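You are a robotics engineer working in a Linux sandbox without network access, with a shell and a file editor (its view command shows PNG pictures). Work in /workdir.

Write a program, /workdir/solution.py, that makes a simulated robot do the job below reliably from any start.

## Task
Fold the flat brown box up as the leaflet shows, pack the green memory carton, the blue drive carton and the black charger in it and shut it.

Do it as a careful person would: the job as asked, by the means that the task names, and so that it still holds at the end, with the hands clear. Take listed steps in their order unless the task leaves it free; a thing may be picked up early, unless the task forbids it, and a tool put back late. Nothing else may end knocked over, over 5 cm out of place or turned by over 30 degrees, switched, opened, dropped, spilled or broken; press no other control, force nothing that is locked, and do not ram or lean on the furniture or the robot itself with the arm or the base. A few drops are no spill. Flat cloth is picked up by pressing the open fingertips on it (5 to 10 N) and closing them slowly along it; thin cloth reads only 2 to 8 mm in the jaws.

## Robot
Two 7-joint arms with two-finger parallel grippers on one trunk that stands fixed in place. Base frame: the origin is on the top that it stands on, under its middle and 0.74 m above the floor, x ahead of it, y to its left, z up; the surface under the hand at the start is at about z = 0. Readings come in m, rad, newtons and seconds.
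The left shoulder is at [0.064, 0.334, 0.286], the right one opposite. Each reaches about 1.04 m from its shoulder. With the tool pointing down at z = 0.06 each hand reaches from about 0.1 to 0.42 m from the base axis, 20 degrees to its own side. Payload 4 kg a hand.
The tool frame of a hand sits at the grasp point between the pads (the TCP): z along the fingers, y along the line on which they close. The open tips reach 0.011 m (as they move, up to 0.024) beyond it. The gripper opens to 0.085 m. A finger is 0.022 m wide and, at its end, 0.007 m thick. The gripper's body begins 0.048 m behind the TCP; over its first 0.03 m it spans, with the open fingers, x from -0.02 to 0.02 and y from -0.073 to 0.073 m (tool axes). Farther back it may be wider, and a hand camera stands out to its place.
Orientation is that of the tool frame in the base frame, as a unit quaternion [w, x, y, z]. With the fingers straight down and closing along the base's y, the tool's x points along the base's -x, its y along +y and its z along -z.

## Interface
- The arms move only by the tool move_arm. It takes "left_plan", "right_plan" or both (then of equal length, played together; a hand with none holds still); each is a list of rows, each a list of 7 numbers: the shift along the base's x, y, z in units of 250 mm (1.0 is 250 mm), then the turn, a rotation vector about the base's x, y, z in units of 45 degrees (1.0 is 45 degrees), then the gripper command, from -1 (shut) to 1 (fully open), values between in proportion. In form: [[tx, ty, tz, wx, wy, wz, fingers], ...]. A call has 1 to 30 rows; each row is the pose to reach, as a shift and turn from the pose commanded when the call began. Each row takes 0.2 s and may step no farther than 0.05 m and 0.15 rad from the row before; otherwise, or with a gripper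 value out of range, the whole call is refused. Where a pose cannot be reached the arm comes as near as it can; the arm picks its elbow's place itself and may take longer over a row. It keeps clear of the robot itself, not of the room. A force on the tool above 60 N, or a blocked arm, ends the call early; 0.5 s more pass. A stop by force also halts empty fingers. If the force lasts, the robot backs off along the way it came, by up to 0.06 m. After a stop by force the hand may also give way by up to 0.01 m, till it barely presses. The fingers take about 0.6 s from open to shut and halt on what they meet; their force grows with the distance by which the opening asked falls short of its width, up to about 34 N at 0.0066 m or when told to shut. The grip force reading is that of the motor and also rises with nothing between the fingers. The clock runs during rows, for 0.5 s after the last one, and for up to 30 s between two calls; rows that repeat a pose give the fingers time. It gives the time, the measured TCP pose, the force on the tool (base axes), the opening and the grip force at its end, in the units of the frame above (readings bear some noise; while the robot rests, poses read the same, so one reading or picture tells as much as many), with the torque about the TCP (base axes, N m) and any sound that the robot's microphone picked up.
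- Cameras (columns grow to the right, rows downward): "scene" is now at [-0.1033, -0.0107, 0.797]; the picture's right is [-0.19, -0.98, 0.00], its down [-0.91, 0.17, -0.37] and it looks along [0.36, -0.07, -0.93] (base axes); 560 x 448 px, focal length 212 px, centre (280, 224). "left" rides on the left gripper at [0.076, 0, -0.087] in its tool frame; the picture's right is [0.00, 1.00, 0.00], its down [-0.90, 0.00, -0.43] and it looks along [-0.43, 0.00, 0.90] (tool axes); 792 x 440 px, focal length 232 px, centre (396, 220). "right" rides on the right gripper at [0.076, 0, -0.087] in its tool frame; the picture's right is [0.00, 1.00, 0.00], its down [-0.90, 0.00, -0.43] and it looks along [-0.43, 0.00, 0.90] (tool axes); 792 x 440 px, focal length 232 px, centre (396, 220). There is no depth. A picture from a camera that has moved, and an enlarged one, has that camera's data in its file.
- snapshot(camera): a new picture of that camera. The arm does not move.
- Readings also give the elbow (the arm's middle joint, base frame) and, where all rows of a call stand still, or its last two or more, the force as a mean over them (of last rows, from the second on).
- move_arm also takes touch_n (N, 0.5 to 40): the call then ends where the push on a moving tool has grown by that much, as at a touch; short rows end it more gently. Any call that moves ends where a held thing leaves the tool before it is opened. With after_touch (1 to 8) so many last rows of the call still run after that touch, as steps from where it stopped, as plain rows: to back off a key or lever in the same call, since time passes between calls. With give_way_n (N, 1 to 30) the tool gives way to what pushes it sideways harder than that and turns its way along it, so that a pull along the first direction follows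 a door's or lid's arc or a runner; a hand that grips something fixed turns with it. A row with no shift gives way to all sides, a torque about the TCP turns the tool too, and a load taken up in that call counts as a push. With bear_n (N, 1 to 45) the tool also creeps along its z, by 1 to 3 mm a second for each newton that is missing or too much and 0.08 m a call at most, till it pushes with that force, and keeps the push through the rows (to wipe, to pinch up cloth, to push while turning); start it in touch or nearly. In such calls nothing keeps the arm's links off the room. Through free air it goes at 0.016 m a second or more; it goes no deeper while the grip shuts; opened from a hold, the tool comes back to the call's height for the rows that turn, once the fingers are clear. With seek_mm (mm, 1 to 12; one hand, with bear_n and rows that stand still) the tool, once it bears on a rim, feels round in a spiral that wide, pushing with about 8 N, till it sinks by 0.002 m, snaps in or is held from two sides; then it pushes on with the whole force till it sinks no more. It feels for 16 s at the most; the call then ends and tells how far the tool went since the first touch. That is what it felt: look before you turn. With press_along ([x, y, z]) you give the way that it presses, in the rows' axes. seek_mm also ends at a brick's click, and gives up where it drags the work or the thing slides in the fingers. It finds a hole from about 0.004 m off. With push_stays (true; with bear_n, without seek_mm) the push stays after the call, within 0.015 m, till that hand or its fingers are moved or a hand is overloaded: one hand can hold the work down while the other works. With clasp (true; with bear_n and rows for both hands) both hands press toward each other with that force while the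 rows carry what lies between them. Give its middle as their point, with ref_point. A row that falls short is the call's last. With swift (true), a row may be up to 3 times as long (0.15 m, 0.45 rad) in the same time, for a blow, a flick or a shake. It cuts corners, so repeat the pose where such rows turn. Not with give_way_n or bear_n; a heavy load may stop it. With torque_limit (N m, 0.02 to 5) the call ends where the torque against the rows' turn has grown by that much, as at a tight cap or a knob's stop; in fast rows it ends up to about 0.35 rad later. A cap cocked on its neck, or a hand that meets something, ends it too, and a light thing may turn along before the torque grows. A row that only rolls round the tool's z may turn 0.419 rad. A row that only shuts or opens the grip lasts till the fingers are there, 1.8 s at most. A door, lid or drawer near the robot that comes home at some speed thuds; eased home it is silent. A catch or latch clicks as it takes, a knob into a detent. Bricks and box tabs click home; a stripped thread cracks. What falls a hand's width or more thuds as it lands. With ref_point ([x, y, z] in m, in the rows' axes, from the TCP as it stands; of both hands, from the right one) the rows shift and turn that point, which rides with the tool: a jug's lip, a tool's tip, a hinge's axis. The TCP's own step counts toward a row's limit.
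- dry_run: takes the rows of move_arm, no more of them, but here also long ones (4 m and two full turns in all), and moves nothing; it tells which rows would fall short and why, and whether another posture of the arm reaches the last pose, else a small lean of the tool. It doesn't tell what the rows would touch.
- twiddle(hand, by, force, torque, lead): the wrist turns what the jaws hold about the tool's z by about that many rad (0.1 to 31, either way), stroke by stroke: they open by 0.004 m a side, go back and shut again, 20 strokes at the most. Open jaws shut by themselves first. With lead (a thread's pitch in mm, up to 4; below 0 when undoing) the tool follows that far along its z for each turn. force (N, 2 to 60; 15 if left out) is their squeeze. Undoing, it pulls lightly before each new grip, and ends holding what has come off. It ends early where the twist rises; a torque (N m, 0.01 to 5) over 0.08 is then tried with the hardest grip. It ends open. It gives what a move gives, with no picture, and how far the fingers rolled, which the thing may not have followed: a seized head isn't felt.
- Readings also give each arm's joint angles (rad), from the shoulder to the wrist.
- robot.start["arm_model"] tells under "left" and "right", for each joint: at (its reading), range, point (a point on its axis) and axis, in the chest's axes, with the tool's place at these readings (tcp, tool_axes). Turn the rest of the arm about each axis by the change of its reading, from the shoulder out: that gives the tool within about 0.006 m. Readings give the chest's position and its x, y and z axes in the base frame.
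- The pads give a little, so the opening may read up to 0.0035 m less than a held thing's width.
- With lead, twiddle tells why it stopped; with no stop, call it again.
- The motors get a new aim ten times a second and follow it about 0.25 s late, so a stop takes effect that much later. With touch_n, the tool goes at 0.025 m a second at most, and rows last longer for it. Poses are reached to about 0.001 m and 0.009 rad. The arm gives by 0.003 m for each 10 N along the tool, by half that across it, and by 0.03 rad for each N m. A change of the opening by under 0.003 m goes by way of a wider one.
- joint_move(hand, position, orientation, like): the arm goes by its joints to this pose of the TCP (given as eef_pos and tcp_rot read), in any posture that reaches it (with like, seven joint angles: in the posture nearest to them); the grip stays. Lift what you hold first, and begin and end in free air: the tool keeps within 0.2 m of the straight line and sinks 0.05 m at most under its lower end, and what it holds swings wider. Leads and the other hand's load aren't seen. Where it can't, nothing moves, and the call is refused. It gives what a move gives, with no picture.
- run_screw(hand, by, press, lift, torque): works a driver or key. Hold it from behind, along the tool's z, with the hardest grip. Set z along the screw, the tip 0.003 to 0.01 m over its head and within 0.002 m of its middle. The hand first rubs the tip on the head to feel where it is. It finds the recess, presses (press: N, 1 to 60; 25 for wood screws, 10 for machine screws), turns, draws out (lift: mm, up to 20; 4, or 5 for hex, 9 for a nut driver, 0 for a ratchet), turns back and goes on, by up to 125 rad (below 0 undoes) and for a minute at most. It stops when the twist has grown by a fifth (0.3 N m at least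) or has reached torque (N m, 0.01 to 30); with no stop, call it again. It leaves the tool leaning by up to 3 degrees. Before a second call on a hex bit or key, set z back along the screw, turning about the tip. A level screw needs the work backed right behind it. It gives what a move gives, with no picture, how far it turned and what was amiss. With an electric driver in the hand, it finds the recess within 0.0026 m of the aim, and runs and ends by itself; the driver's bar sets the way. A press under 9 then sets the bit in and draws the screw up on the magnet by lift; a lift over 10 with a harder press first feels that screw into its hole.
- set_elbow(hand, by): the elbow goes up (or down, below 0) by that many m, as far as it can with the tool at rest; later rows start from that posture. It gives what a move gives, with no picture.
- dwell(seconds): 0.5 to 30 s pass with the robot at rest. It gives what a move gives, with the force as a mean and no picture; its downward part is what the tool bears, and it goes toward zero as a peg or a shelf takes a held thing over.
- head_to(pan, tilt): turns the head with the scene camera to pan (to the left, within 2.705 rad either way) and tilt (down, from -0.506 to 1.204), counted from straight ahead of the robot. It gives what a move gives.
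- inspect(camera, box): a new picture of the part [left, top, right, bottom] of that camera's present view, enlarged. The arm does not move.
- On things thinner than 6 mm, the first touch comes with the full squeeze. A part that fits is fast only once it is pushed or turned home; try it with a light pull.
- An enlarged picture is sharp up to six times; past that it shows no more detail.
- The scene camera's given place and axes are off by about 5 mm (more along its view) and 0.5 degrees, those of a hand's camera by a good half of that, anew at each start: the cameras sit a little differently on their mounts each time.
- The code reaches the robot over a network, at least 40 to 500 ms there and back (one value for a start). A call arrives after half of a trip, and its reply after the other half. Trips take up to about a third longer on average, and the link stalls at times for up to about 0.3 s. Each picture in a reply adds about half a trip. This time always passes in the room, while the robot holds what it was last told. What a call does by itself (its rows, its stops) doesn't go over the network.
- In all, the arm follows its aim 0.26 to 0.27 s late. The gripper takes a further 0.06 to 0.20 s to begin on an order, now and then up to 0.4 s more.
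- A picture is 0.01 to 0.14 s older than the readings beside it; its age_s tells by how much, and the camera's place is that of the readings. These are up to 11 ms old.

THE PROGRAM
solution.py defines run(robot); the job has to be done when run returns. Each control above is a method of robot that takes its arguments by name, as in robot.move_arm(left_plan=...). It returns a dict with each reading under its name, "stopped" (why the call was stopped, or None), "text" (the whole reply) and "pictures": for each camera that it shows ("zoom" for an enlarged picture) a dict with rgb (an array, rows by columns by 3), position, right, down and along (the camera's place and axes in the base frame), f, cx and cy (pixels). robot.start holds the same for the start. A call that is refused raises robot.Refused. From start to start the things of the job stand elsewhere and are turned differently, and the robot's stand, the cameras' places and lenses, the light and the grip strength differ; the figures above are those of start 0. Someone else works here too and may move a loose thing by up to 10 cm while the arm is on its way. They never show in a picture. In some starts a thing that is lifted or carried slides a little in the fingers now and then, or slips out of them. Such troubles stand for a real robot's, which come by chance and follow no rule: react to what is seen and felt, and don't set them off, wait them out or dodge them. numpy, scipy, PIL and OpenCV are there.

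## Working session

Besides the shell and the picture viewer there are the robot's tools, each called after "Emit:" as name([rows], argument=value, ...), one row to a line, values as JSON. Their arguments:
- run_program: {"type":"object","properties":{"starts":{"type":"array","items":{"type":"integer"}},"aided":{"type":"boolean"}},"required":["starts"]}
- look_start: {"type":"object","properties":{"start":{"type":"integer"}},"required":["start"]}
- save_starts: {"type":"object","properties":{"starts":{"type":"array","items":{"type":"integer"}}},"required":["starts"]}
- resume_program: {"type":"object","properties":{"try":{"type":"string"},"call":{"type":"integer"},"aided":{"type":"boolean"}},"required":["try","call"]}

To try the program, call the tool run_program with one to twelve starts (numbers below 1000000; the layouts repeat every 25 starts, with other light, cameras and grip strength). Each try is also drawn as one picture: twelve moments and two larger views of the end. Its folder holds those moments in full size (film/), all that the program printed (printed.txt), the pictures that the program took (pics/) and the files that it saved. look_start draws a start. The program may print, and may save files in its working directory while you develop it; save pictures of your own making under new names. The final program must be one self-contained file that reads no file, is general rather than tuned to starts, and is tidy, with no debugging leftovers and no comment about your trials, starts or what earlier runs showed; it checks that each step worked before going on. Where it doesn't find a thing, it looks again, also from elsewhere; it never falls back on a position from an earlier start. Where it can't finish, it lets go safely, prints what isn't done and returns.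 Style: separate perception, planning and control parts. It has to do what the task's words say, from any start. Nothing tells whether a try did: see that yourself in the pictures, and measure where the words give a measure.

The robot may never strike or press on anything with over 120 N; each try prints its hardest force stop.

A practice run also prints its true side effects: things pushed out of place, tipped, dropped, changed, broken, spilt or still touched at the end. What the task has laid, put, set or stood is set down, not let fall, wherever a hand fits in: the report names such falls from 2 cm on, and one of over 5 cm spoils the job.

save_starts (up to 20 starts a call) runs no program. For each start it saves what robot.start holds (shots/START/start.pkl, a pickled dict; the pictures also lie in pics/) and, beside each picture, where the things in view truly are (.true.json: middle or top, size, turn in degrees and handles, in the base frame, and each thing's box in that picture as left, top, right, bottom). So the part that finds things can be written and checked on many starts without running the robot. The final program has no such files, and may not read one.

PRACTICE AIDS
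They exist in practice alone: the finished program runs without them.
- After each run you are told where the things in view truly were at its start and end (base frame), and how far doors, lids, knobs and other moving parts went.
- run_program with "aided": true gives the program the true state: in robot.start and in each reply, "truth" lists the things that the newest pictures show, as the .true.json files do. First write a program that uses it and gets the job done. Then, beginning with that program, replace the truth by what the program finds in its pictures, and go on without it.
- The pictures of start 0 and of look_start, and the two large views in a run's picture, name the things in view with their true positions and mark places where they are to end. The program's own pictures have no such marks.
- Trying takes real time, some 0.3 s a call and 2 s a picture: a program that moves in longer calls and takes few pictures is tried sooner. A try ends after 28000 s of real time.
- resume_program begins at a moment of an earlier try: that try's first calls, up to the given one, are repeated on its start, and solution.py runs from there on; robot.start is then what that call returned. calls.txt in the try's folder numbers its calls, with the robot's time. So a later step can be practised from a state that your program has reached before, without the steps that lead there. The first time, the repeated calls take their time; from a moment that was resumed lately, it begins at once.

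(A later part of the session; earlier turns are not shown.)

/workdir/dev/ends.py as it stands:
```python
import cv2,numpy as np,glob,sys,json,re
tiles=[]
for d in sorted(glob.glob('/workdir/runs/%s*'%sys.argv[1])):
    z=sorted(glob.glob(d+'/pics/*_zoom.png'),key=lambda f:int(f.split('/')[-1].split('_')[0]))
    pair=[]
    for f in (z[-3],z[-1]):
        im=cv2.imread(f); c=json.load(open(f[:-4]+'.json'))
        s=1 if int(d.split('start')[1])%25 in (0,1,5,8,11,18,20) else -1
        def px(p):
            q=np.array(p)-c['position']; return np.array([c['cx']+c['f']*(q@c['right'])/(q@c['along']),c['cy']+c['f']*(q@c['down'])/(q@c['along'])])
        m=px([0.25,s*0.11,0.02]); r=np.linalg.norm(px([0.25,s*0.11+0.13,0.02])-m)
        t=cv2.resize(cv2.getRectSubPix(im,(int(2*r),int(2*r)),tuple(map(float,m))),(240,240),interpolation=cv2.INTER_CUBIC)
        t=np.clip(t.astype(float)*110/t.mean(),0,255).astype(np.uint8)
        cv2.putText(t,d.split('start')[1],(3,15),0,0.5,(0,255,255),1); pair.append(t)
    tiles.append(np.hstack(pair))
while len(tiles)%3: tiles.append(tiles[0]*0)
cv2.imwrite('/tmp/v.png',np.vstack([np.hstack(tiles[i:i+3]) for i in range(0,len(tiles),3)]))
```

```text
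truly, at the end (base frame, m): flat brown box inside top [0.255, 0.119, 0.003], turned 179.0 degrees; flat brown box wall top middle [0.256, 0.184, 0.047], turned to 88.9 degrees (shut 90.0, open 0.0); flat brown box front wall middle [0.256, 0.188, 0.024], turned to 89.3 degrees (shut 90.0, open 0.0); flat brown box inner wall middle [0.256, 0.18, 0.025], turned to 90.2 degrees (shut 90.0, open 0.0); flat brown box lid flap middle [0.256, 0.176, 0.025], turned to 85.5 degrees (shut 90.0, open 0.0); flat brown box left lid wing middle [0.351, 0.114, 0.028], turned to 91.5 degrees (shut 90.0, open 0.0); flat brown box left side middle [0.356, 0.119, 0.024], turned to 90.2 degrees (shut 90.0, open 0.0); flat brown box lid middle [0.255, 0.114, 0.045], turned to 94.1 degrees (shut 90.0, open 0.0); rubber stamp middle [0.56, -0.35, 0.039], turned -110.0 degrees; duct tape middle [0.53, 0.41, 0.024], turned -90.0 degrees; leaflet middle [0.532, -0.069, 0.133], turned -92.0 degrees; flat brown box back wall middle [0.253, 0.053, 0.024], turned to 87.3 degrees (shut 90.0, open 0.0); flat brown box right lid wing middle [0.158, 0.118, 0.028], turned to 92.6 degrees (shut 90.0, open 0.0); hole punch lever middle [0.52, -0.492, 0.058], turned to -0.0 degrees (shut 0.0, open 16.0); flat brown box right side middle [0.153, 0.123, 0.024], turned to 89.6 degrees (shut 90.0, open 0.0); small screwdriver middle [0.231, 0.539, 0.076], turned -90.0 degrees
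truly, parts that move: flat brown box lid flap turns from 90 (shut) to 0 (open) degrees: 0 at the start, 0 to 117.5 on the way, 85.5 at the end; flat brown box right lid wing turns from 90 (shut) to 0 (open) degrees: 0 at the start, 0 to 157.1 on the way, 92.6 at the end; flat brown box lid turns from 90 (shut) to 0 (open) degrees: -0 at the start, -0.3 to 94.1 on the way, 94.1 at the end; flat brown box left lid wing turns from 90 (shut) to 0 (open) degrees: 0 at the start, -0.2 to 155.5 on the way, 91.5 at the end; hole punch lever turns from 0 (shut) to 16 (open) degrees: -0 at the start, -0 to -0 on the way, -0 at the end; flat brown box right back ear turns from 90 (shut) to 0 (open) degrees: 0 at the start, -5.2 to 147.6 on the way, 89.4 at the end; flat brown box back wall turns from 90 (shut) to 0 (open) degrees: -0 at the start, -0.2 to 90.6 on the way, 87.3 at the end; flat brown box left back ear turns from 90 (shut) to 0 (open) degrees: 0 at the start, -5.6 to 153.9 on the way, 89.4 at the end
The box is folded, packed and shut.

start 521: the program ran to its end; ended at 853 s after 430 calls; force stops 0; side effects: none; picture: runs/081_start521/film.png
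truly, at the start (base frame, m): flat brown box middle [0.226, -0.075, 0.002], turned 86.0 degrees; green memory carton middle [0.286, -0.289, 0.009], turned 174.0 degrees; flat brown box inside top [0.224, -0.075, 0.003], turned 86.0 degrees; blue drive carton middle [0.186, -0.314, 0.009], turned 177.0 degrees; black charger middle [0.243, 0.182, 0.012], turned -90.0 degrees; flat brown box inner wall middle [0.366, -0.085, 0.002], turned to 0.0 degrees (shut 90.0, open 0.0); flat brown box right front ear middle [0.326, 0.042, 0.002], turned to -0.0 degrees (shut 90.0, open 0.0); flat brown box wall top middle [0.341, -0.083, 0.002], turned to -0.0 degrees (shut 90.0, open 0.0); flat brown box front wall middle [0.315, -0.081, 0.002], turned to -0.0 degrees (shut 90.0, open 0.0); flat brown box right side middle [0.235, 0.049, 0.002], turned to 0.0 degrees (shut 90.0, open 0.0); flat brown box left front ear middle [0.309, -0.205, 0.002], turned to -0.0 degrees (shut 90.0, open 0.0); flat brown box right back ear middle [0.146, 0.055, 0.002], turned to 0.0 degrees (shut 90.0, open 0.0); flat brown box left side middle [0.217, -0.199, 0.002], turned to 0.0 degrees (shut 90.0, open 0.0); flat brown box back wall middle [0.137, -0.069, 0.002], turned to -0.0 degrees (shut 90.0, open 0.0); screw rack middle [0.24, -0.605, 0.007], turned 90.0 degrees; flat brown box left back ear middle [0.129, -0.192, 0.002], turned to 0.0 degrees (shut 90.0, open 0.0)
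truly, at the end (base frame, m): flat brown box inside top [0.255, -0.117, 0.003], turned 1.0 degrees; flat brown box wall top middle [0.256, -0.182, 0.047], turned to 89.9 degrees (shut 90.0, open 0.0); flat brown box front wall middle [0.256, -0.185, 0.024], turned to 89.3 degrees (shut 90.0, open 0.0); flat brown box inner wall middle [0.256, -0.178, 0.024], turned to 89.2 degrees (shut 90.0, open 0.0); flat brown box lid flap middle [0.256, -0.174, 0.022], turned to 85.6 degrees (shut 90.0, open 0.0); flat brown box right side middle [0.356, -0.116, 0.024], turned to 90.3 degrees (shut 90.0, open 0.0); flat brown box right lid wing middle [0.351, -0.112, 0.026], turned to 93.4 degrees (shut 90.0, open 0.0); flat brown box lid middle [0.255, -0.112, 0.043], turned to 94.3 degrees (shut 90.0, open 0.0); flat brown box back wall middle [0.253, -0.051, 0.024], turned to 88.8 degrees (shut 90.0, open 0.0); flat brown box left lid wing middle [0.158, -0.116, 0.026], turned to 92.8 degrees (shut 90.0, open 0.0); flat brown box left side middle [0.153, -0.12, 0.024], turned to 89.6 degrees (shut 90.0, open 0.0); screw rack middle [0.24, -0.605, 0.007], turned 90.0 degrees; small screwdriver middle [0.12, -0.589, 0.076], turned 90.0 degrees; screwdriver stand middle [0.12, -0.59, 0.023], turned 90.0 degrees
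truly, parts that move: flat brown box inner wall turns from 90 (shut) to 0 (open) degrees: 0 at the start, -6.1 to 107.9 on the way, 89.2 at the end; flat brown box right front ear turns from 90 (shut) to 0 (open) degrees: -0 at the start, -7.1 to 149.2 on the way, 89.6 at the end; flat brown box wall top turns from 90 (shut) to 0 (open) degrees: -0 at the start, -0 to 98.8 on the way, 89.9 at the end; flat brown box front wall turns from 90 (shut) to 0 (open) degrees: -0 at the start, -0.1 to 91.1 on the way, 89.3 at the end; flat brown box right side turns from 90 (shut) to 0 (open) degrees: 0 at the start, 0 to 137.9 on the way, 90.3 at the end; flat brown box left front ear turns from 90 (shut) to 0 (open) degrees: -0 at the start, -2.2 to 147.6 on the way, 89.6 at the end; flat brown box right back ear turns from 90 (shut) to 0 (open) degrees: 0 at the start, -7.1 to 151.3 on the way, 89.5 at the end; flat brown box left side turns from 90 (shut) to 0 (open) degrees: 0 at the start, 0 to 135.5 on the way, 89.6 at the end
The box is folded, packed and shut.

start 523: the program ran to its end; ended at 902 s after 423 calls; force stops 0; side effects: none; picture: runs/081_start523/film.png
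truly, at the start (base frame, m): flat brown box middle [0.21, -0.06, 0.002], turned 79.0 degrees; green memory carton middle [0.32, -0.363, 0.009], turned 100.0 degrees; flat brown box inside top [0.209, -0.06, 0.003], turned 79.0 degrees; blue drive carton middle [0.106, -0.227, 0.009], turned -110.0 degrees; black charger middle [0.153, 0.234, 0.012], turned 75.0 degrees; flat brown box inner wall middle [0.348, -0.088, 0.002], turned to 0.0 degrees (shut 90.0, open 0.0); flat brown box wall top middle [0.323, -0.083, 0.002], turned to -0.0 degrees (shut 90.0, open 0.0); flat brown box right front ear middle [0.325, 0.043, 0.002], turned to -0.0 degrees (shut 90.0, open 0.0); flat brown box front wall middle [0.298, -0.078, 0.002], turned to -0.0 degrees (shut 90.0, open 0.0); flat brown box right side middle [0.235, 0.062, 0.002], turned to 0.0 degrees (shut 90.0, open 0.0); flat brown box left front ear middle [0.276, -0.2, 0.002], turned to -0.0 degrees (shut 90.0, open 0.0); flat brown box left side middle [0.186, -0.182, 0.002], turned to 0.0 degrees (shut 90.0, open 0.0); flat brown box right back ear middle [0.148, 0.079, 0.002], turned to 0.0 degrees (shut 90.0, open 0.0); flat brown box back wall middle [0.123, -0.042, 0.002], turned to -0.0 degrees (shut 90.0, open 0.0); screw rack middle [0.24, -0.605, 0.007], turned 90.0 degrees; flat brown box left back ear middle [0.099, -0.164, 0.002], turned to 0.0 degrees (shut 90.0, open 0.0)
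truly, at the end (base frame, m): flat brown box middle [0.25, -0.119, 0.002], turned 1.0 degrees; flat brown box inside top [0.25, -0.118, 0.003], turned 1.0 degrees; flat brown box wall top middle [0.251, -0.183, 0.046], turned to 91.9 degrees (shut 90.0, open 0.0); flat brown box front wall middle [0.251, -0.186, 0.024], turned to 89.4 degrees (shut 90.0, open 0.0); flat brown box inner wall middle [0.251, -0.179, 0.024], turned to 87.2 degrees (shut 90.0, open 0.0); flat brown box lid flap middle [0.251, -0.174, 0.026], turned to 85.7 degrees (shut 90.0, open 0.0); flat brown box right lid wing middle [0.347, -0.113, 0.028], turned to 91.7 degrees (shut 90.0, open 0.0); flat brown box right side middle [0.352, -0.118, 0.024], turned to 90.0 degrees (shut 90.0, open 0.0); flat brown box lid middle [0.25, -0.112, 0.045], turned to 93.9 degrees (shut 90.0, open 0.0); flat brown box back wall middle [0.249, -0.052, 0.024], turned to 87.3 degrees (shut 90.0, open 0.0); flat brown box left lid wing middle [0.154, -0.116, 0.028], turned to 91.6 degrees (shut 90.0, open 0.0); flat brown box left side middle [0.149, -0.12, 0.024], turned to 89.6 degrees (shut 90.0, open 0.0); screw rack middle [0.24, -0.605, 0.007], turned 90.0 degrees; small screwdriver middle [0.12, -0.589, 0.076], turned 90.0 degrees; screwdriver stand middle [0.12, -0.59, 0.023], turned 90.0 degrees
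truly, parts that move: flat brown box inner wall turns from 90 (shut) to 0 (open) degrees: 0 at the start, -6 to 106 on the way, 87.2 at the end; flat brown box wall top turns from 90 (shut) to 0 (open) degrees: -0 at the start, -0 to 99.1 on the way, 91.9 at the end; flat brown box right front ear turns from 90 (shut) to 0 (open) degrees: -0 at the start, -11.4 to 144.5 on the way, 89.6 at the end; flat brown box front wall turns from 90 (shut) to 0 (open) degrees: -0 at the start, -0 to 90.9 on the way, 89.4 at the end; flat brown box right side turns from 90 (shut) to 0 (open) degrees: 0 at the start, 0 to 139.9 on the way, 90 at the end; flat brown box left front ear turns from 90 (shut) to 0 (open) degrees: -0 at the start, -5 to 149.3 on the way, 89.6 at the end; flat brown box left side turns from 90 (shut) to 0 (open) degrees: 0 at the start, 0 to 136.8 on the way, 89.6 at the end; flat brown box right back ear turns from 90 (shut) to 0 (open) degrees: 0 at the start, -11.4 to 150.7 on the way, 89.4 at the end
The box is folded, packed and shut.

start 524: the program ran to its end; ended at 822 s after 430 calls; force stops 0; side effects: none; picture: runs/081_start524/film.png
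truly, at the start (base frame, m): flat brown box middle [0.23, -0.005, 0.002], turned 66.0 degrees; green memory carton middle [0.208, -0.256, 0.009], turned -42.0 degrees; flat brown box inside top [0.228, -0.005, 0.003], turned 66.0 degrees; blue drive carton middle [0.041, -0.156, 0.009], turned -31.0 degrees; black charger middle [0.178, 0.257, 0.012], turned -73.0 degrees; flat brown box right front ear middle [0.364, 0.072, 0.002], turned to -0.0 degrees (shut 90.0, open 0.0); flat brown box left front ear middle [0.264, -0.156, 0.002], turned to -0.0 degrees (shut 90.0, open 0.0); flat brown box inner wall middle [0.359, -0.062, 0.002], turned to -0.0 degrees (shut 90.0, open 0.0); flat brown box right side middle [0.28, 0.109, 0.002], turned to 0.0 degrees (shut 90.0, open 0.0); flat brown box wall top middle [0.335, -0.051, 0.002], turned to -0.0 degrees (shut 90.0, open 0.0); flat brown box front wall middle [0.312, -0.041, 0.002], turned to -0.0 degrees (shut 90.0, open 0.0); flat brown box right back ear middle [0.198, 0.144, 0.002], turned to 0.0 degrees (shut 90.0, open 0.0); flat brown box left side middle [0.18, -0.119, 0.002], turned to 0.0 degrees (shut 90.0, open 0.0); flat brown box back wall middle [0.148, 0.031, 0.002], turned to -0.0 degrees (shut 90.0, open 0.0); flat brown box right lid wing middle [0.114, 0.17, 0.002], turned to 0.0 degrees (shut 90.0, open 0.0); flat brown box left back ear middle [0.099, -0.083, 0.002], turned to 0.0 degrees (shut 90.0, open 0.0)
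truly, at the end (base frame, m): flat brown box middle [0.252, -0.119, 0.002], turned 0.0 degrees; flat brown box inside top [0.252, -0.117, 0.003], turned 0.0 degrees; flat brown box wall top middle [0.253, -0.182, 0.047], turned to 89.0 degrees (shut 90.0, open 0.0); flat brown box front wall middle [0.253, -0.186, 0.024], turned to 89.3 degrees (shut 90.0, open 0.0); flat brown box inner wall middle [0.253, -0.179, 0.025], turned to 90.1 degrees (shut 90.0, open 0.0); flat brown box lid flap middle [0.253, -0.175, 0.022], turned to 86.8 degrees (shut 90.0, open 0.0); flat brown box right side middle [0.354, -0.118, 0.024], turned to 89.9 degrees (shut 90.0, open 0.0); flat brown box right lid wing middle [0.35, -0.115, 0.026], turned to 87.7 degrees (shut 90.0, open 0.0); flat brown box lid middle [0.252, -0.114, 0.043], turned to 93.3 degrees (shut 90.0, open 0.0); flat brown box back wall middle [0.252, -0.052, 0.024], turned to 89.8 degrees (shut 90.0, open 0.0); flat brown box left lid wing middle [0.157, -0.116, 0.026], turned to 93.9 degrees (shut 90.0, open 0.0); flat brown box left side middle [0.151, -0.12, 0.024], turned to 89.5 degrees (shut 90.0, open 0.0); screw rack middle [0.19, -0.555, 0.007], turned 90.0 degrees; small screwdriver middle [0.07, -0.539, 0.076], turned 90.0 degrees; screwdriver stand middle [0.07, -0.54, 0.023], turned 90.0 degrees
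truly, parts that move: flat brown box right front ear turns from 90 (shut) to 0 (open) degrees: -0 at the start, -7.3 to 147.4 on the way, 89.6 at the end; flat brown box left front ear turns from 90 (shut) to 0 (open) degrees: -0 at the start, -3.2 to 145.8 on the way, 89.6 at the end; flat brown box inner wall turns from 90 (shut) to 0 (open) degrees: -0 at the start, -4.4 to 109.6 on the way, 90.1 at the end; flat brown box right side turns from 90 (shut) to 0 (open) degrees: 0 at the start, 0 to 137.9 on the way, 89.9 at the end; flat brown box wall top turns from 90 (shut) to 0 (open) degrees: -0 at the start, -0 to 99 on the way, 89 at the end; flat brown box front wall turns from 90 (shut) to 0 (open) degrees: -0 at the start, -0.1 to 90.8 on the way, 89.3 at the end; flat brown box right back ear turns from 90 (shut) to 0 (open) degrees: 0 at the start, -7.2 to 150.9 on the way, 89.6 at the end; flat brown box left side turns from 90 (shut) to 0 (open) degrees: 0 at the start, 0 to 136 on the way, 89.5 at the end
The box is folded, packed and shut.
```

```bash
cd /workdir && python3 dev/ends.py 081; ls runs/081_start504 runs/081_start504/pics | head -120; tail -60 runs/081_start504/calls.txt | cut -c1-260
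```

```text
runs/081_start504:
calls.txt
film
film.png
pics
printed.txt
solution.py

runs/081_start504/pics:
000_left.json
000_left.png
000_right.json
000_right.png
000_scene.json
000_scene.png
004_scene.json
004_scene.png
006_zoom.json
006_zoom.png
007_left.json
007_left.png
008_right.json
008_right.png
011_left.json
011_left.png
015_right.json
015_right.png
019_right.json
019_right.png
030_zoom.json
030_zoom.png
031_left.json
031_left.png
033_right.json
033_right.png
036_right.json
036_right.png
047_zoom.json
047_zoom.png
048_left.json
048_left.png
050_right.json
050_right.png
053_left.json
053_left.png
066_zoom.json
066_zoom.png
067_left.json
067_left.png
068_right.json
068_right.png
071_right.json
071_right.png
083_zoom.json
083_zoom.png
084_left.json
084_left.png
085_right.json
085_right.png
088_zoom.json
088_zoom.png
089_left.json
089_left.png
090_right.json
090_right.png
098_zoom.json
098_zoom.png
099_left.json
099_left.png
100_right.json
100_right.png
105_zoom.json
105_zoom.png
106_left.json
106_left.png
122_zoom.json
122_zoom.png
123_left.json
123_left.png
124_right.json
124_right.png
129_zoom.json
129_zoom.png
130_right.json
130_right.png
145_zoom.json
145_zoom.png
146_left.json
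146_left.png
147_right.json
147_right.png
152_zoom.json
152_zoom.png
153_left.json
153_left.png
162_zoom.json
162_zoom.png
163_left.json
163_left.png
164_right.json
164_right.png
169_zoom.json
169_zoom.png
170_left.json
170_left.png
179_zoom.json
179_zoom.png
180_left.json
180_left.png
181_right.json
181_right.png
186_zoom.json
186_zoom.png
187_right.json
187_right.png
196_zoom.json
196_zoom.png
197_left.json
197_left.png
198_right.json
211 441.3 s move_arm
212 443.5 s move_arm
213 444.6 s move_arm
214 445.9 s move_arm
215 448.0 s move_arm
216 452.5 s joint_move
217 452.7 s inspect
218 453.0 s snapshot
219 453.3 s snapshot
220 458.4 s move_arm
221 460.4 s move_arm
222 461.4 s move_arm
223 461.6 s inspect
224 461.9 s snapshot
225 464.2 s move_arm
226 466.2 s move_arm
227 471.3 s move_arm
228 476.0 s dwell
229 479.1 s move_arm
230 481.3 s move_arm
231 488.7 s move_arm
232 490.5 s move_arm
233 492.0 s move_arm
234 493.4 s move_arm
235 494.9 s move_arm
236 495.8 s move_arm
237 496.7 s move_arm
238 498.1 s move_arm
239 499.0 s move_arm
240 500.0 s move_arm
241 502.7 s move_arm
242 505.7 s move_arm
243 506.6 s move_arm
244 507.8 s move_arm
245 509.0 s move_arm
246 510.9 s move_arm
247 512.2 s move_arm
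248 514.5 s move_arm
249 515.7 s move_arm
250 518.1 s move_arm
251 520.9 s move_arm
252 522.3 s move_arm
253 525.3 s move_arm
254 526.5 s move_arm
255 530.3 s joint_move
256 530.5 s inspect
257 530.9 s snapshot
258 531.2 s snapshot
259 549.3 s inspect
260 549.6 s snapshot
261 549.9 s snapshot
262 562.1 s inspect
263 562.4 s snapshot
264 562.7 s snapshot
265 579.2 s inspect
266 579.6 s snapshot
267 579.9 s snapshot
268 600.1 s inspect
269 600.5 s snapshot
270 600.8 s snapshot
```

View /workdir/runs/081_start504/film.png

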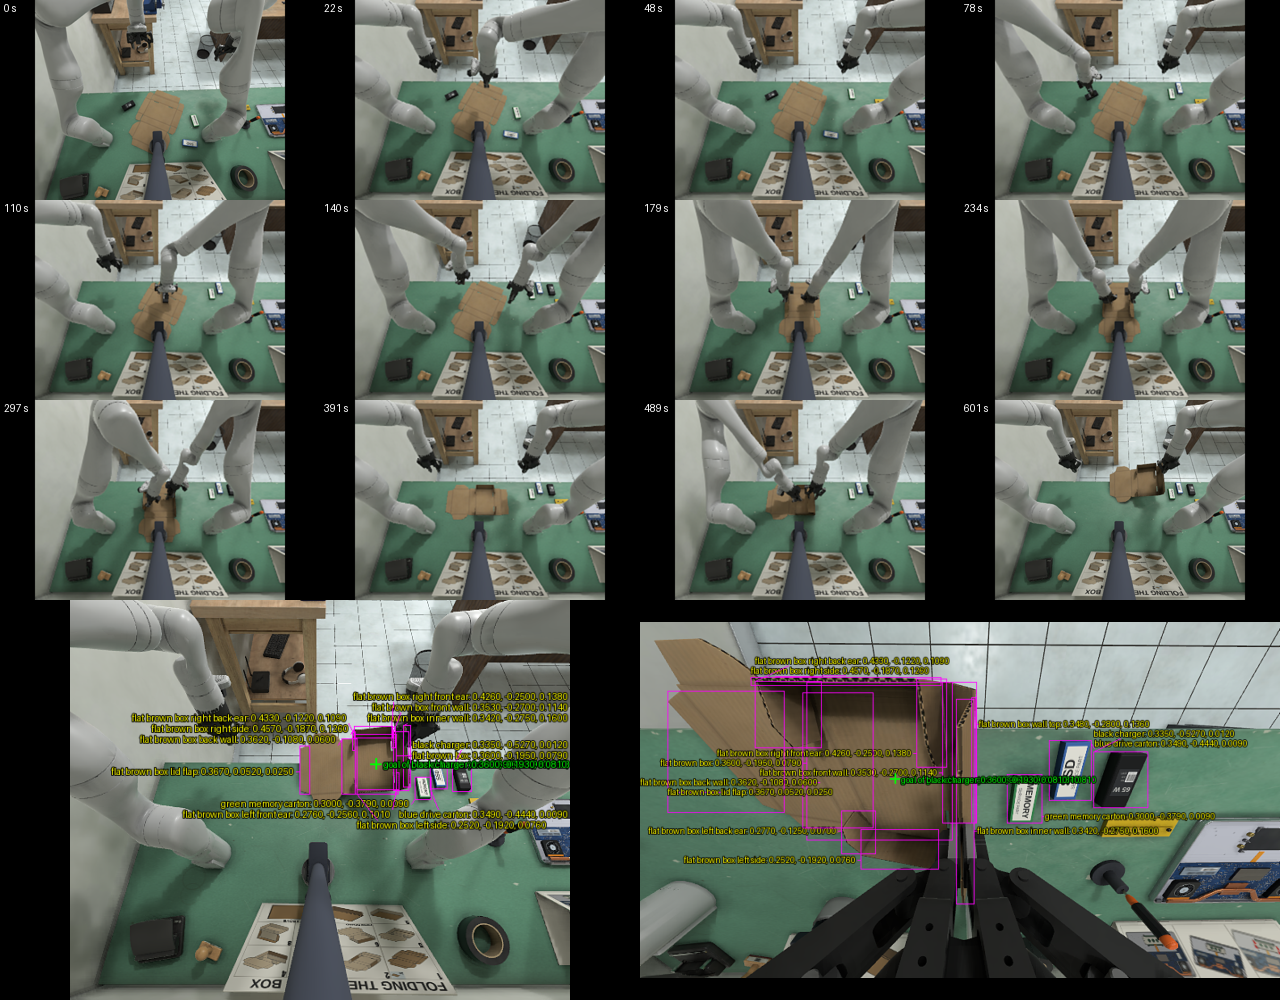

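View /tmp/v.png

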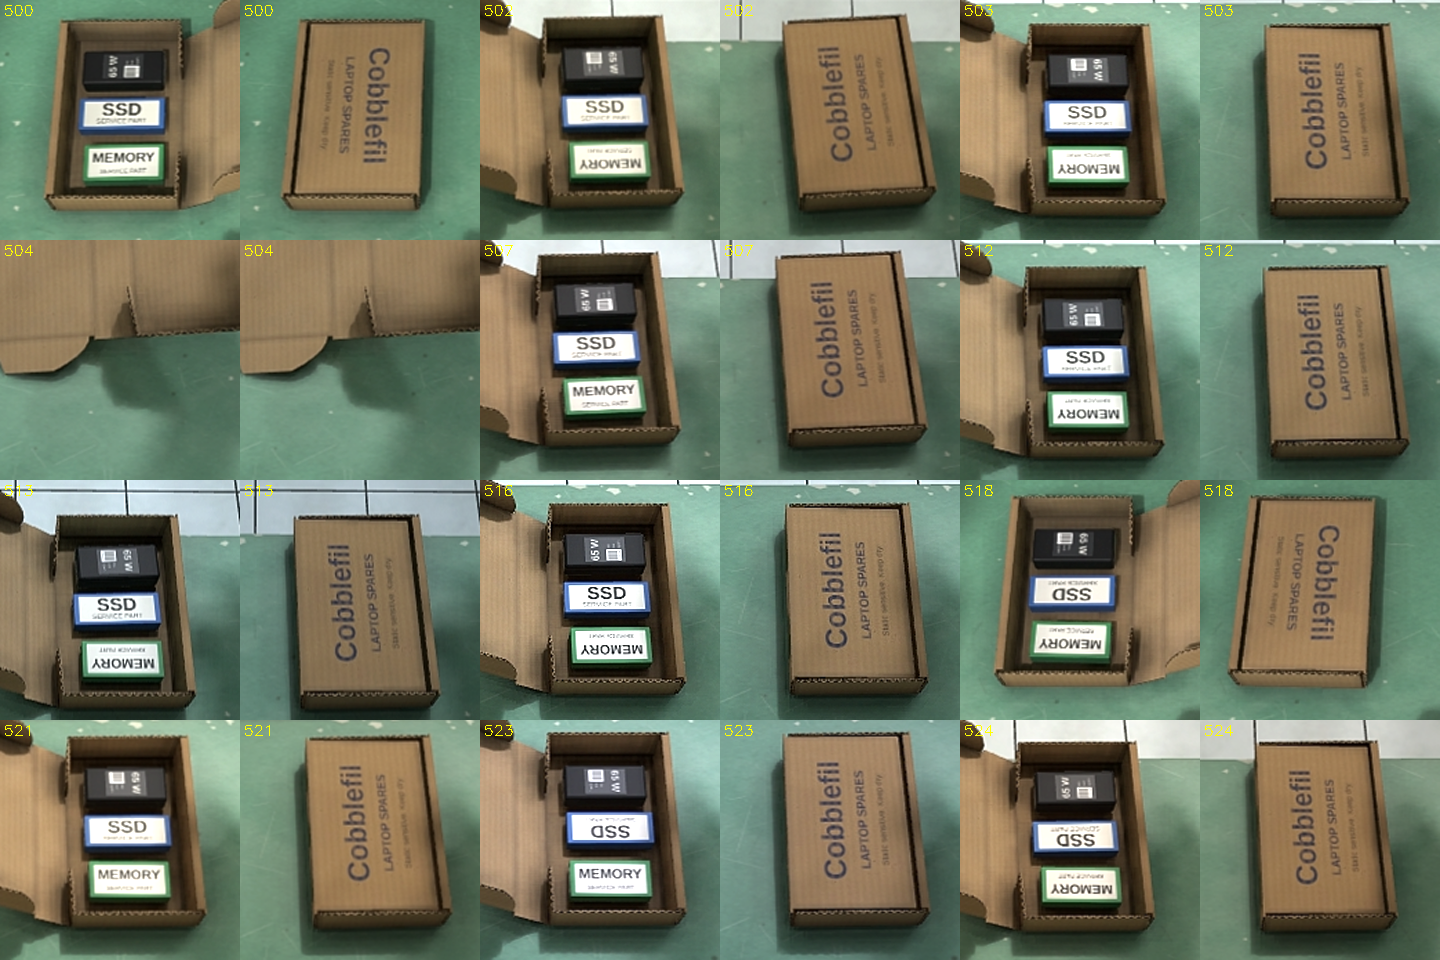

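```bash
cd /workdir && wc -l src/*; grep -n "^def \|^class \|    def " src/4_* src/5_* | cut -c1-150
```

```text
   310 src/1_geometry.py
   505 src/2_perception.py
   540 src/3_planning.py
   229 src/4_control.py
   695 src/5_job.py
  2279 total
src/4_control.py:12:def mirrored_text(text):
src/4_control.py:16:class Mirror:
src/4_control.py:20:    def __init__(self, robot, reading):
src/4_control.py:24:    def reflect(self, reply):
src/4_control.py:35:    def reflect_picture(self, picture):
src/4_control.py:40:    def move_arm(self, **arguments):
src/4_control.py:45:    def joint_move(self, hand, position, orientation, like):
src/4_control.py:49:    def dwell(self, seconds):
src/4_control.py:52:    def snapshot(self, camera):
src/4_control.py:55:    def inspect(self, camera, box):
src/4_control.py:60:class Arms:
src/4_control.py:63:    def __init__(self, robot):
src/4_control.py:71:    def call(self, control, **arguments):
src/4_control.py:80:    def measured(self, hand):
src/4_control.py:84:    def gap(self, hand):
src/4_control.py:87:    def force(self, hand):
src/4_control.py:90:    def twist(self, hand):
src/4_control.py:94:    def wait(self, seconds):
src/4_control.py:97:    def steady_force(self, hand):
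src/4_control.py:101:    def take_bearings(self, hand):
src/4_control.py:105:    def rows(self, hand, path):
src/4_control.py:111:    def fell_short(self, hand):
src/4_control.py:117:    def is_carrying(self, hand):
src/4_control.py:120:    def play(self, paths, **options):
src/4_control.py:153:    def move(self, hand, *targets, step=0.045, swing=8, **options):
src/4_control.py:157:    def travel(self, **targets):
src/4_control.py:171:    def come_over(self, hand, pose, height):
src/4_control.py:175:    def grip(self, hand, gap):
src/4_control.py:179:    def grip_item(self, hand):
src/4_control.py:183:    def lift(self, hand, by):
src/4_control.py:187:    def unwind(self, hand):
src/4_control.py:195:    def go_to_rest(self, height):
src/4_control.py:200:        def ways():
src/4_control.py:212:    def press(self, hand, pose, force, height):
src/4_control.py:220:    def drag(self, hand, pose, shift, height):
src/4_control.py:226:    def picture(self, camera, window=None):
src/5_job.py:13:class Job:
src/5_job.py:16:    def __init__(self, robot):
src/5_job.py:24:    def steps(self):
src/5_job.py:39:    def say(self, text):
src/5_job.py:43:    def attempt(self, title, step, arguments, tries=6):
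src/5_job.py:56:    def run(self):
src/5_job.py:67:    def safe_height(self):
src/5_job.py:71:    def view(self, camera):
src/5_job.py:74:    def overview(self):
src/5_job.py:77:    def look(self, *free):
src/5_job.py:84:    def fresh_look(self, *free):
src/5_job.py:89:    def confirm_box(self, *hands, slack=5):
src/5_job.py:96:    def require(self, name, least, most=120):
src/5_job.py:100:    def face_the_room(self):
src/5_job.py:112:    def survey(self):
src/5_job.py:125:    def locate(self, item):
src/5_job.py:145:    def look_closely(self, hand, item):
src/5_job.py:158:    def let_go(self):
src/5_job.py:177:    def fixed_obstacles(self, in_tray):
src/5_job.py:180:    def obstacles_round(self, item):
src/5_job.py:185:    def plan_move(self, item, slot=None):
src/5_job.py:192:    def transfer(self, grasp, goal):
src/5_job.py:208:    def take(self, grasp):
src/5_job.py:228:    def set_down(self, hand, pose, height):
src/5_job.py:241:    def make_room(self, item):
src/5_job.py:252:    def park(self, item):
src/5_job.py:263:    def must_move(self, item):
src/5_job.py:267:    def clear_the_way(self):
src/5_job.py:269:        def urgency(item):
src/5_job.py:281:    def is_packed(self, item):
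src/5_job.py:283:        def sightings():
src/5_job.py:289:    def put_in_slot(self, item):
src/5_job.py:305:    def is_crammed(self):
src/5_job.py:310:    def pack(self, item):
src/5_job.py:315:        def comes_later(other):
src/5_job.py:333:    def slide_blank(self, goal):
src/5_job.py:346:    def slide_box(self, goal):
src/5_job.py:366:    def is_at(self, station, slack=12):
src/5_job.py:370:    def bring_box(self, station, slack=12):
src/5_job.py:380:    def bring_blank(self):
src/5_job.py:391:    def hold(self, hand, pose, force, slack=5):
src/5_job.py:395:    def wedge(self, hand, pusher, length, force, angle=0.0):
src/5_job.py:412:    def fold_panel(self, hand, pusher, name, length, force, top, seconds):
src/5_job.py:418:        def arc(angle):
src/5_job.py:431:    def fold_side(self, side):
src/5_job.py:444:    def fold_ear(self, side, end):
src/5_job.py:461:    def hold_base(self):
src/5_job.py:466:    def raise_front(self):
src/5_job.py:481:        def jaws(wall, tilt, gap, back=0.0):
src/5_job.py:500:    def bend_inner_wall(self):
src/5_job.py:507:        def fingers(*points):
src/5_job.py:521:    def roll_inner_wall(self):
src/5_job.py:531:    def squeeze_front(self):
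src/5_job.py:536:        def squeezing(z, gap, tilt=0):
src/5_job.py:551:    def tabs_have_clicked(self):
src/5_job.py:554:    def seat_tabs(self):
src/5_job.py:564:    def press_wall_top(self):
src/5_job.py:572:    def latch_front(self):
src/5_job.py:590:    def hold_lid(self, hand, spot, rot, force):
src/5_job.py:595:    def pinch_tray(self, tipped_by):
src/5_job.py:601:    def release_tray(self):
src/5_job.py:605:    def fold_back_wall(self):
src/5_job.py:627:    def fold_lid_part(self, name):
src/5_job.py:646:    def stand_tray(self):
src/5_job.py:658:    def shut_lid(self):
src/5_job.py:694:def run(robot):
```

```bash
cd /workdir && sed -n 1,176p src/5_job.py
```

```text
# ======================================================================================================
# The job
# ======================================================================================================

SIDES = [side_name(side, 'side') for side in (-1, 1)]
WINGS = [side_name(side, 'lid wing') for side in (-1, 1)]
FRONT = ['front wall', 'wall top', 'inner wall']
MOST_SECONDS = 2400


class Job:
    """The steps of the leaflet, each with its check. A step that fails is tried again from a fresh look."""

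    def __init__(self, robot):
        self.arms = Arms(robot)
        self.cameras = self.window = self.walls = self.box = None
        self.views, self.looked_after = [], None
        self.lies, self.fallen, self.parked, self.packed = {}, {}, set(), set()
        self.failed_grasps = []
        self.latched = False

    def steps(self):
        steps = [('look round', self.face_the_room, ()),
                 ('find the flat box', self.survey, ()),
                 ('clear the bench', self.clear_the_way, ())]
        steps += [(f'fold up the {side_name(side, "side")}', self.fold_side, (side,)) for side in (1, -1)]
        steps += [(f'fold in the {ear_name(side, end)}', self.fold_ear, (side, end))
                  for side in (1, -1) for end in (-1, 1)]
        steps += [('raise the front wall', self.raise_front, ()),
                  ('roll the inner wall over and latch it', self.latch_front, ()),
                  ('fold up the back wall', self.fold_back_wall, ())]
        steps += [(f'fold the {name}', self.fold_lid_part, (name,)) for name in (*WINGS[::-1], 'lid flap')]
        steps += [('stand the box on its base', self.stand_tray, ())]
        steps += [(f'pack the {item.name}', self.pack, (item,)) for item in ITEMS]
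        return steps + [('shut the lid', self.shut_lid, ())]

    def say(self, text):
        """Print the text, with left and right as they are in the room."""
        print(mirrored_text(text) if isinstance(self.arms.robot, Mirror) else text)

    def attempt(self, title, step, arguments, tries=6):
        """Returns whether the step got done."""
        for _ in range(tries):
            try:
                step(*arguments)
                return True
            except (Trouble, ValueError, ArithmeticError, cv2.error) as trouble:
                self.say(f'{title}: {trouble}')
                self.let_go()
            if self.arms.reading['time_s'] > MOST_SECONDS:
                break
        return False

    def run(self):
        steps = self.steps()
        while steps and self.attempt(*steps[0]):
            steps.pop(0)
        if steps:
            self.say('Not done: ' + '; '.join(title for title, _, _ in steps) + '.')
        else:
            self.say('The box is folded, packed and shut.')

    # ---- looking

    def safe_height(self):
        top = self.box.outline_points()[:, 2].max() if self.box else 0.15
        return max(top + 0.05, 0.10)

    def view(self, camera):
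        return self.cameras.view(camera, self.arms.picture(camera))

    def overview(self):
        return self.cameras.view('scene', self.arms.picture('scene', self.window))

    def look(self, *free):
        """From the rest poses, find the box's place and the named angles anew."""
        self.arms.go_to_rest(self.safe_height())
        self.views = [self.overview()] + [self.view(hand) for hand in HANDS]
        self.box = track_box(self.views, self.box, free)
        self.looked_after = self.arms.moves

    def fresh_look(self, *free):
        """Look, unless nothing has been moved since the last look."""
        if self.looked_after != self.arms.moves:
            self.look(*free)

    def confirm_box(self, *hands, slack=5):
        """Check that the box still lies where the plan has it."""
        seen = next(box_guesses([self.overview()] + [self.view(hand) for hand in hands], self.box, ()))
        distance, turned = seen.place.strays(self.box.place)
        if distance > slack or turned > slack / 2:
            raise Trouble('the box has moved')

    def require(self, name, least, most=120):
        if not least <= self.box.angle(name) <= most:
            raise Trouble(f'the {name} stands at {self.box.angle(name):.0f} degrees')

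    def face_the_room(self):
        """Aim the head at the work. The front of the box needs room on the right: if that is scarce, mirror all."""
        self.arms.travel(**{hand: [rest_pose(hand)] for hand in HANDS})
        self.arms.call('head_to', pan=0.0, tilt=1.15)
        picture = self.arms.picture('scene')
        view = plain_view('scene', picture, bench_colour([picture]))
        right_end, left_end, far_end = bench_ends(view)
        if left_end + right_end > 0.02:
            self.arms = Arms(Mirror(self.arms.robot, self.arms.reading))
            right_end, left_end = -left_end, -right_end
        self.window, self.walls = work_window(view), wall_balls(right_end, left_end, far_end)

    def survey(self):
        """Find the blank, and calibrate the cameras on it from several sides."""
        arms = self.arms
        arms.go_to_rest(0.0)
        pictures = [('scene', arms.picture('scene', self.window))] + [(hand, arms.picture(hand)) for hand in HANDS]
        for hand in HANDS:
            arms.travel(**{hand: viewpoints(hand)[:1]})
            pictures.append((hand, arms.picture(hand)))
            arms.go_to_rest(0.0)
        self.cameras = Cameras(pictures)
        self.box = self.cameras.blank
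        self.views, self.looked_after = [self.cameras.view(*pair) for pair in pictures], arms.moves

    def locate(self, item):
        """Find the item in the last views, or else from other viewpoints."""
        lie = find_item(self.views[:1], item, CARD)
        if not lie or not lies_in_tray(lie, self.box.place):
            lie = find_item(self.views, item)
        if item in self.fallen:
            lie = find_fallen_item(self.views + self.fallen[item], item) or lie
        for index, hand in itertools.product((2, 1, 0), HANDS):
            if not lie:
                self.arms.travel(**{hand: [viewpoints(hand)[index].at_least(self.safe_height())]})
                self.views.append(self.view(hand))
                self.arms.go_to_rest(self.safe_height())
                lie = find_item(self.views[-1:], item)
                if not lie and item in self.fallen:
                    lie = find_fallen_item(self.views[-1:], item, self.views[:-1])
        if not lie:
            raise Trouble(f'the {item.name} is nowhere to be seen')
        self.lies[item] = lie
        return lie

    def look_closely(self, hand, item):
        """The item's lie by the hand's camera, which is over it. A view that shows it elsewhere is kept."""
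        lie, view = self.lies[item], self.view(hand)
        seen = find_item([view], item, min(lie.floor, CARD))
        if not seen or not seen.named_like(lie).agrees_with(lie):
            seen = find_fallen_item([view], item, self.views, near=lie)
        if not seen or not seen.named_like(lie).agrees_with(lie):
            self.fallen[item] = [view] if seen else []
            raise Trouble(f'the {item.name} does not lie as it did')
        return seen.named_like(lie)

    # ---- letting go

    def let_go(self):
        """Open what is gripped, back off along the fingers and go to rest."""
        arms, self.looked_after = self.arms, None
        for hand in HANDS:
            try:
                arms.take_bearings(hand)
                if arms.aim[hand].pos[2] < 0.2 and arms.gap(hand) > 0.001:
                    arms.grip(hand, arms.gap(hand) + 0.016)
                    arms.move(hand, arms.aim[hand].backed(0.05), step=0.02)
                    arms.take_bearings(hand)
            except Trouble as trouble:
                self.say(f'letting go: {trouble}')
        try:
            arms.go_to_rest(self.safe_height())
        except Trouble as trouble:
            self.say(f'letting go: {trouble}')

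    # ---- moving the items
```

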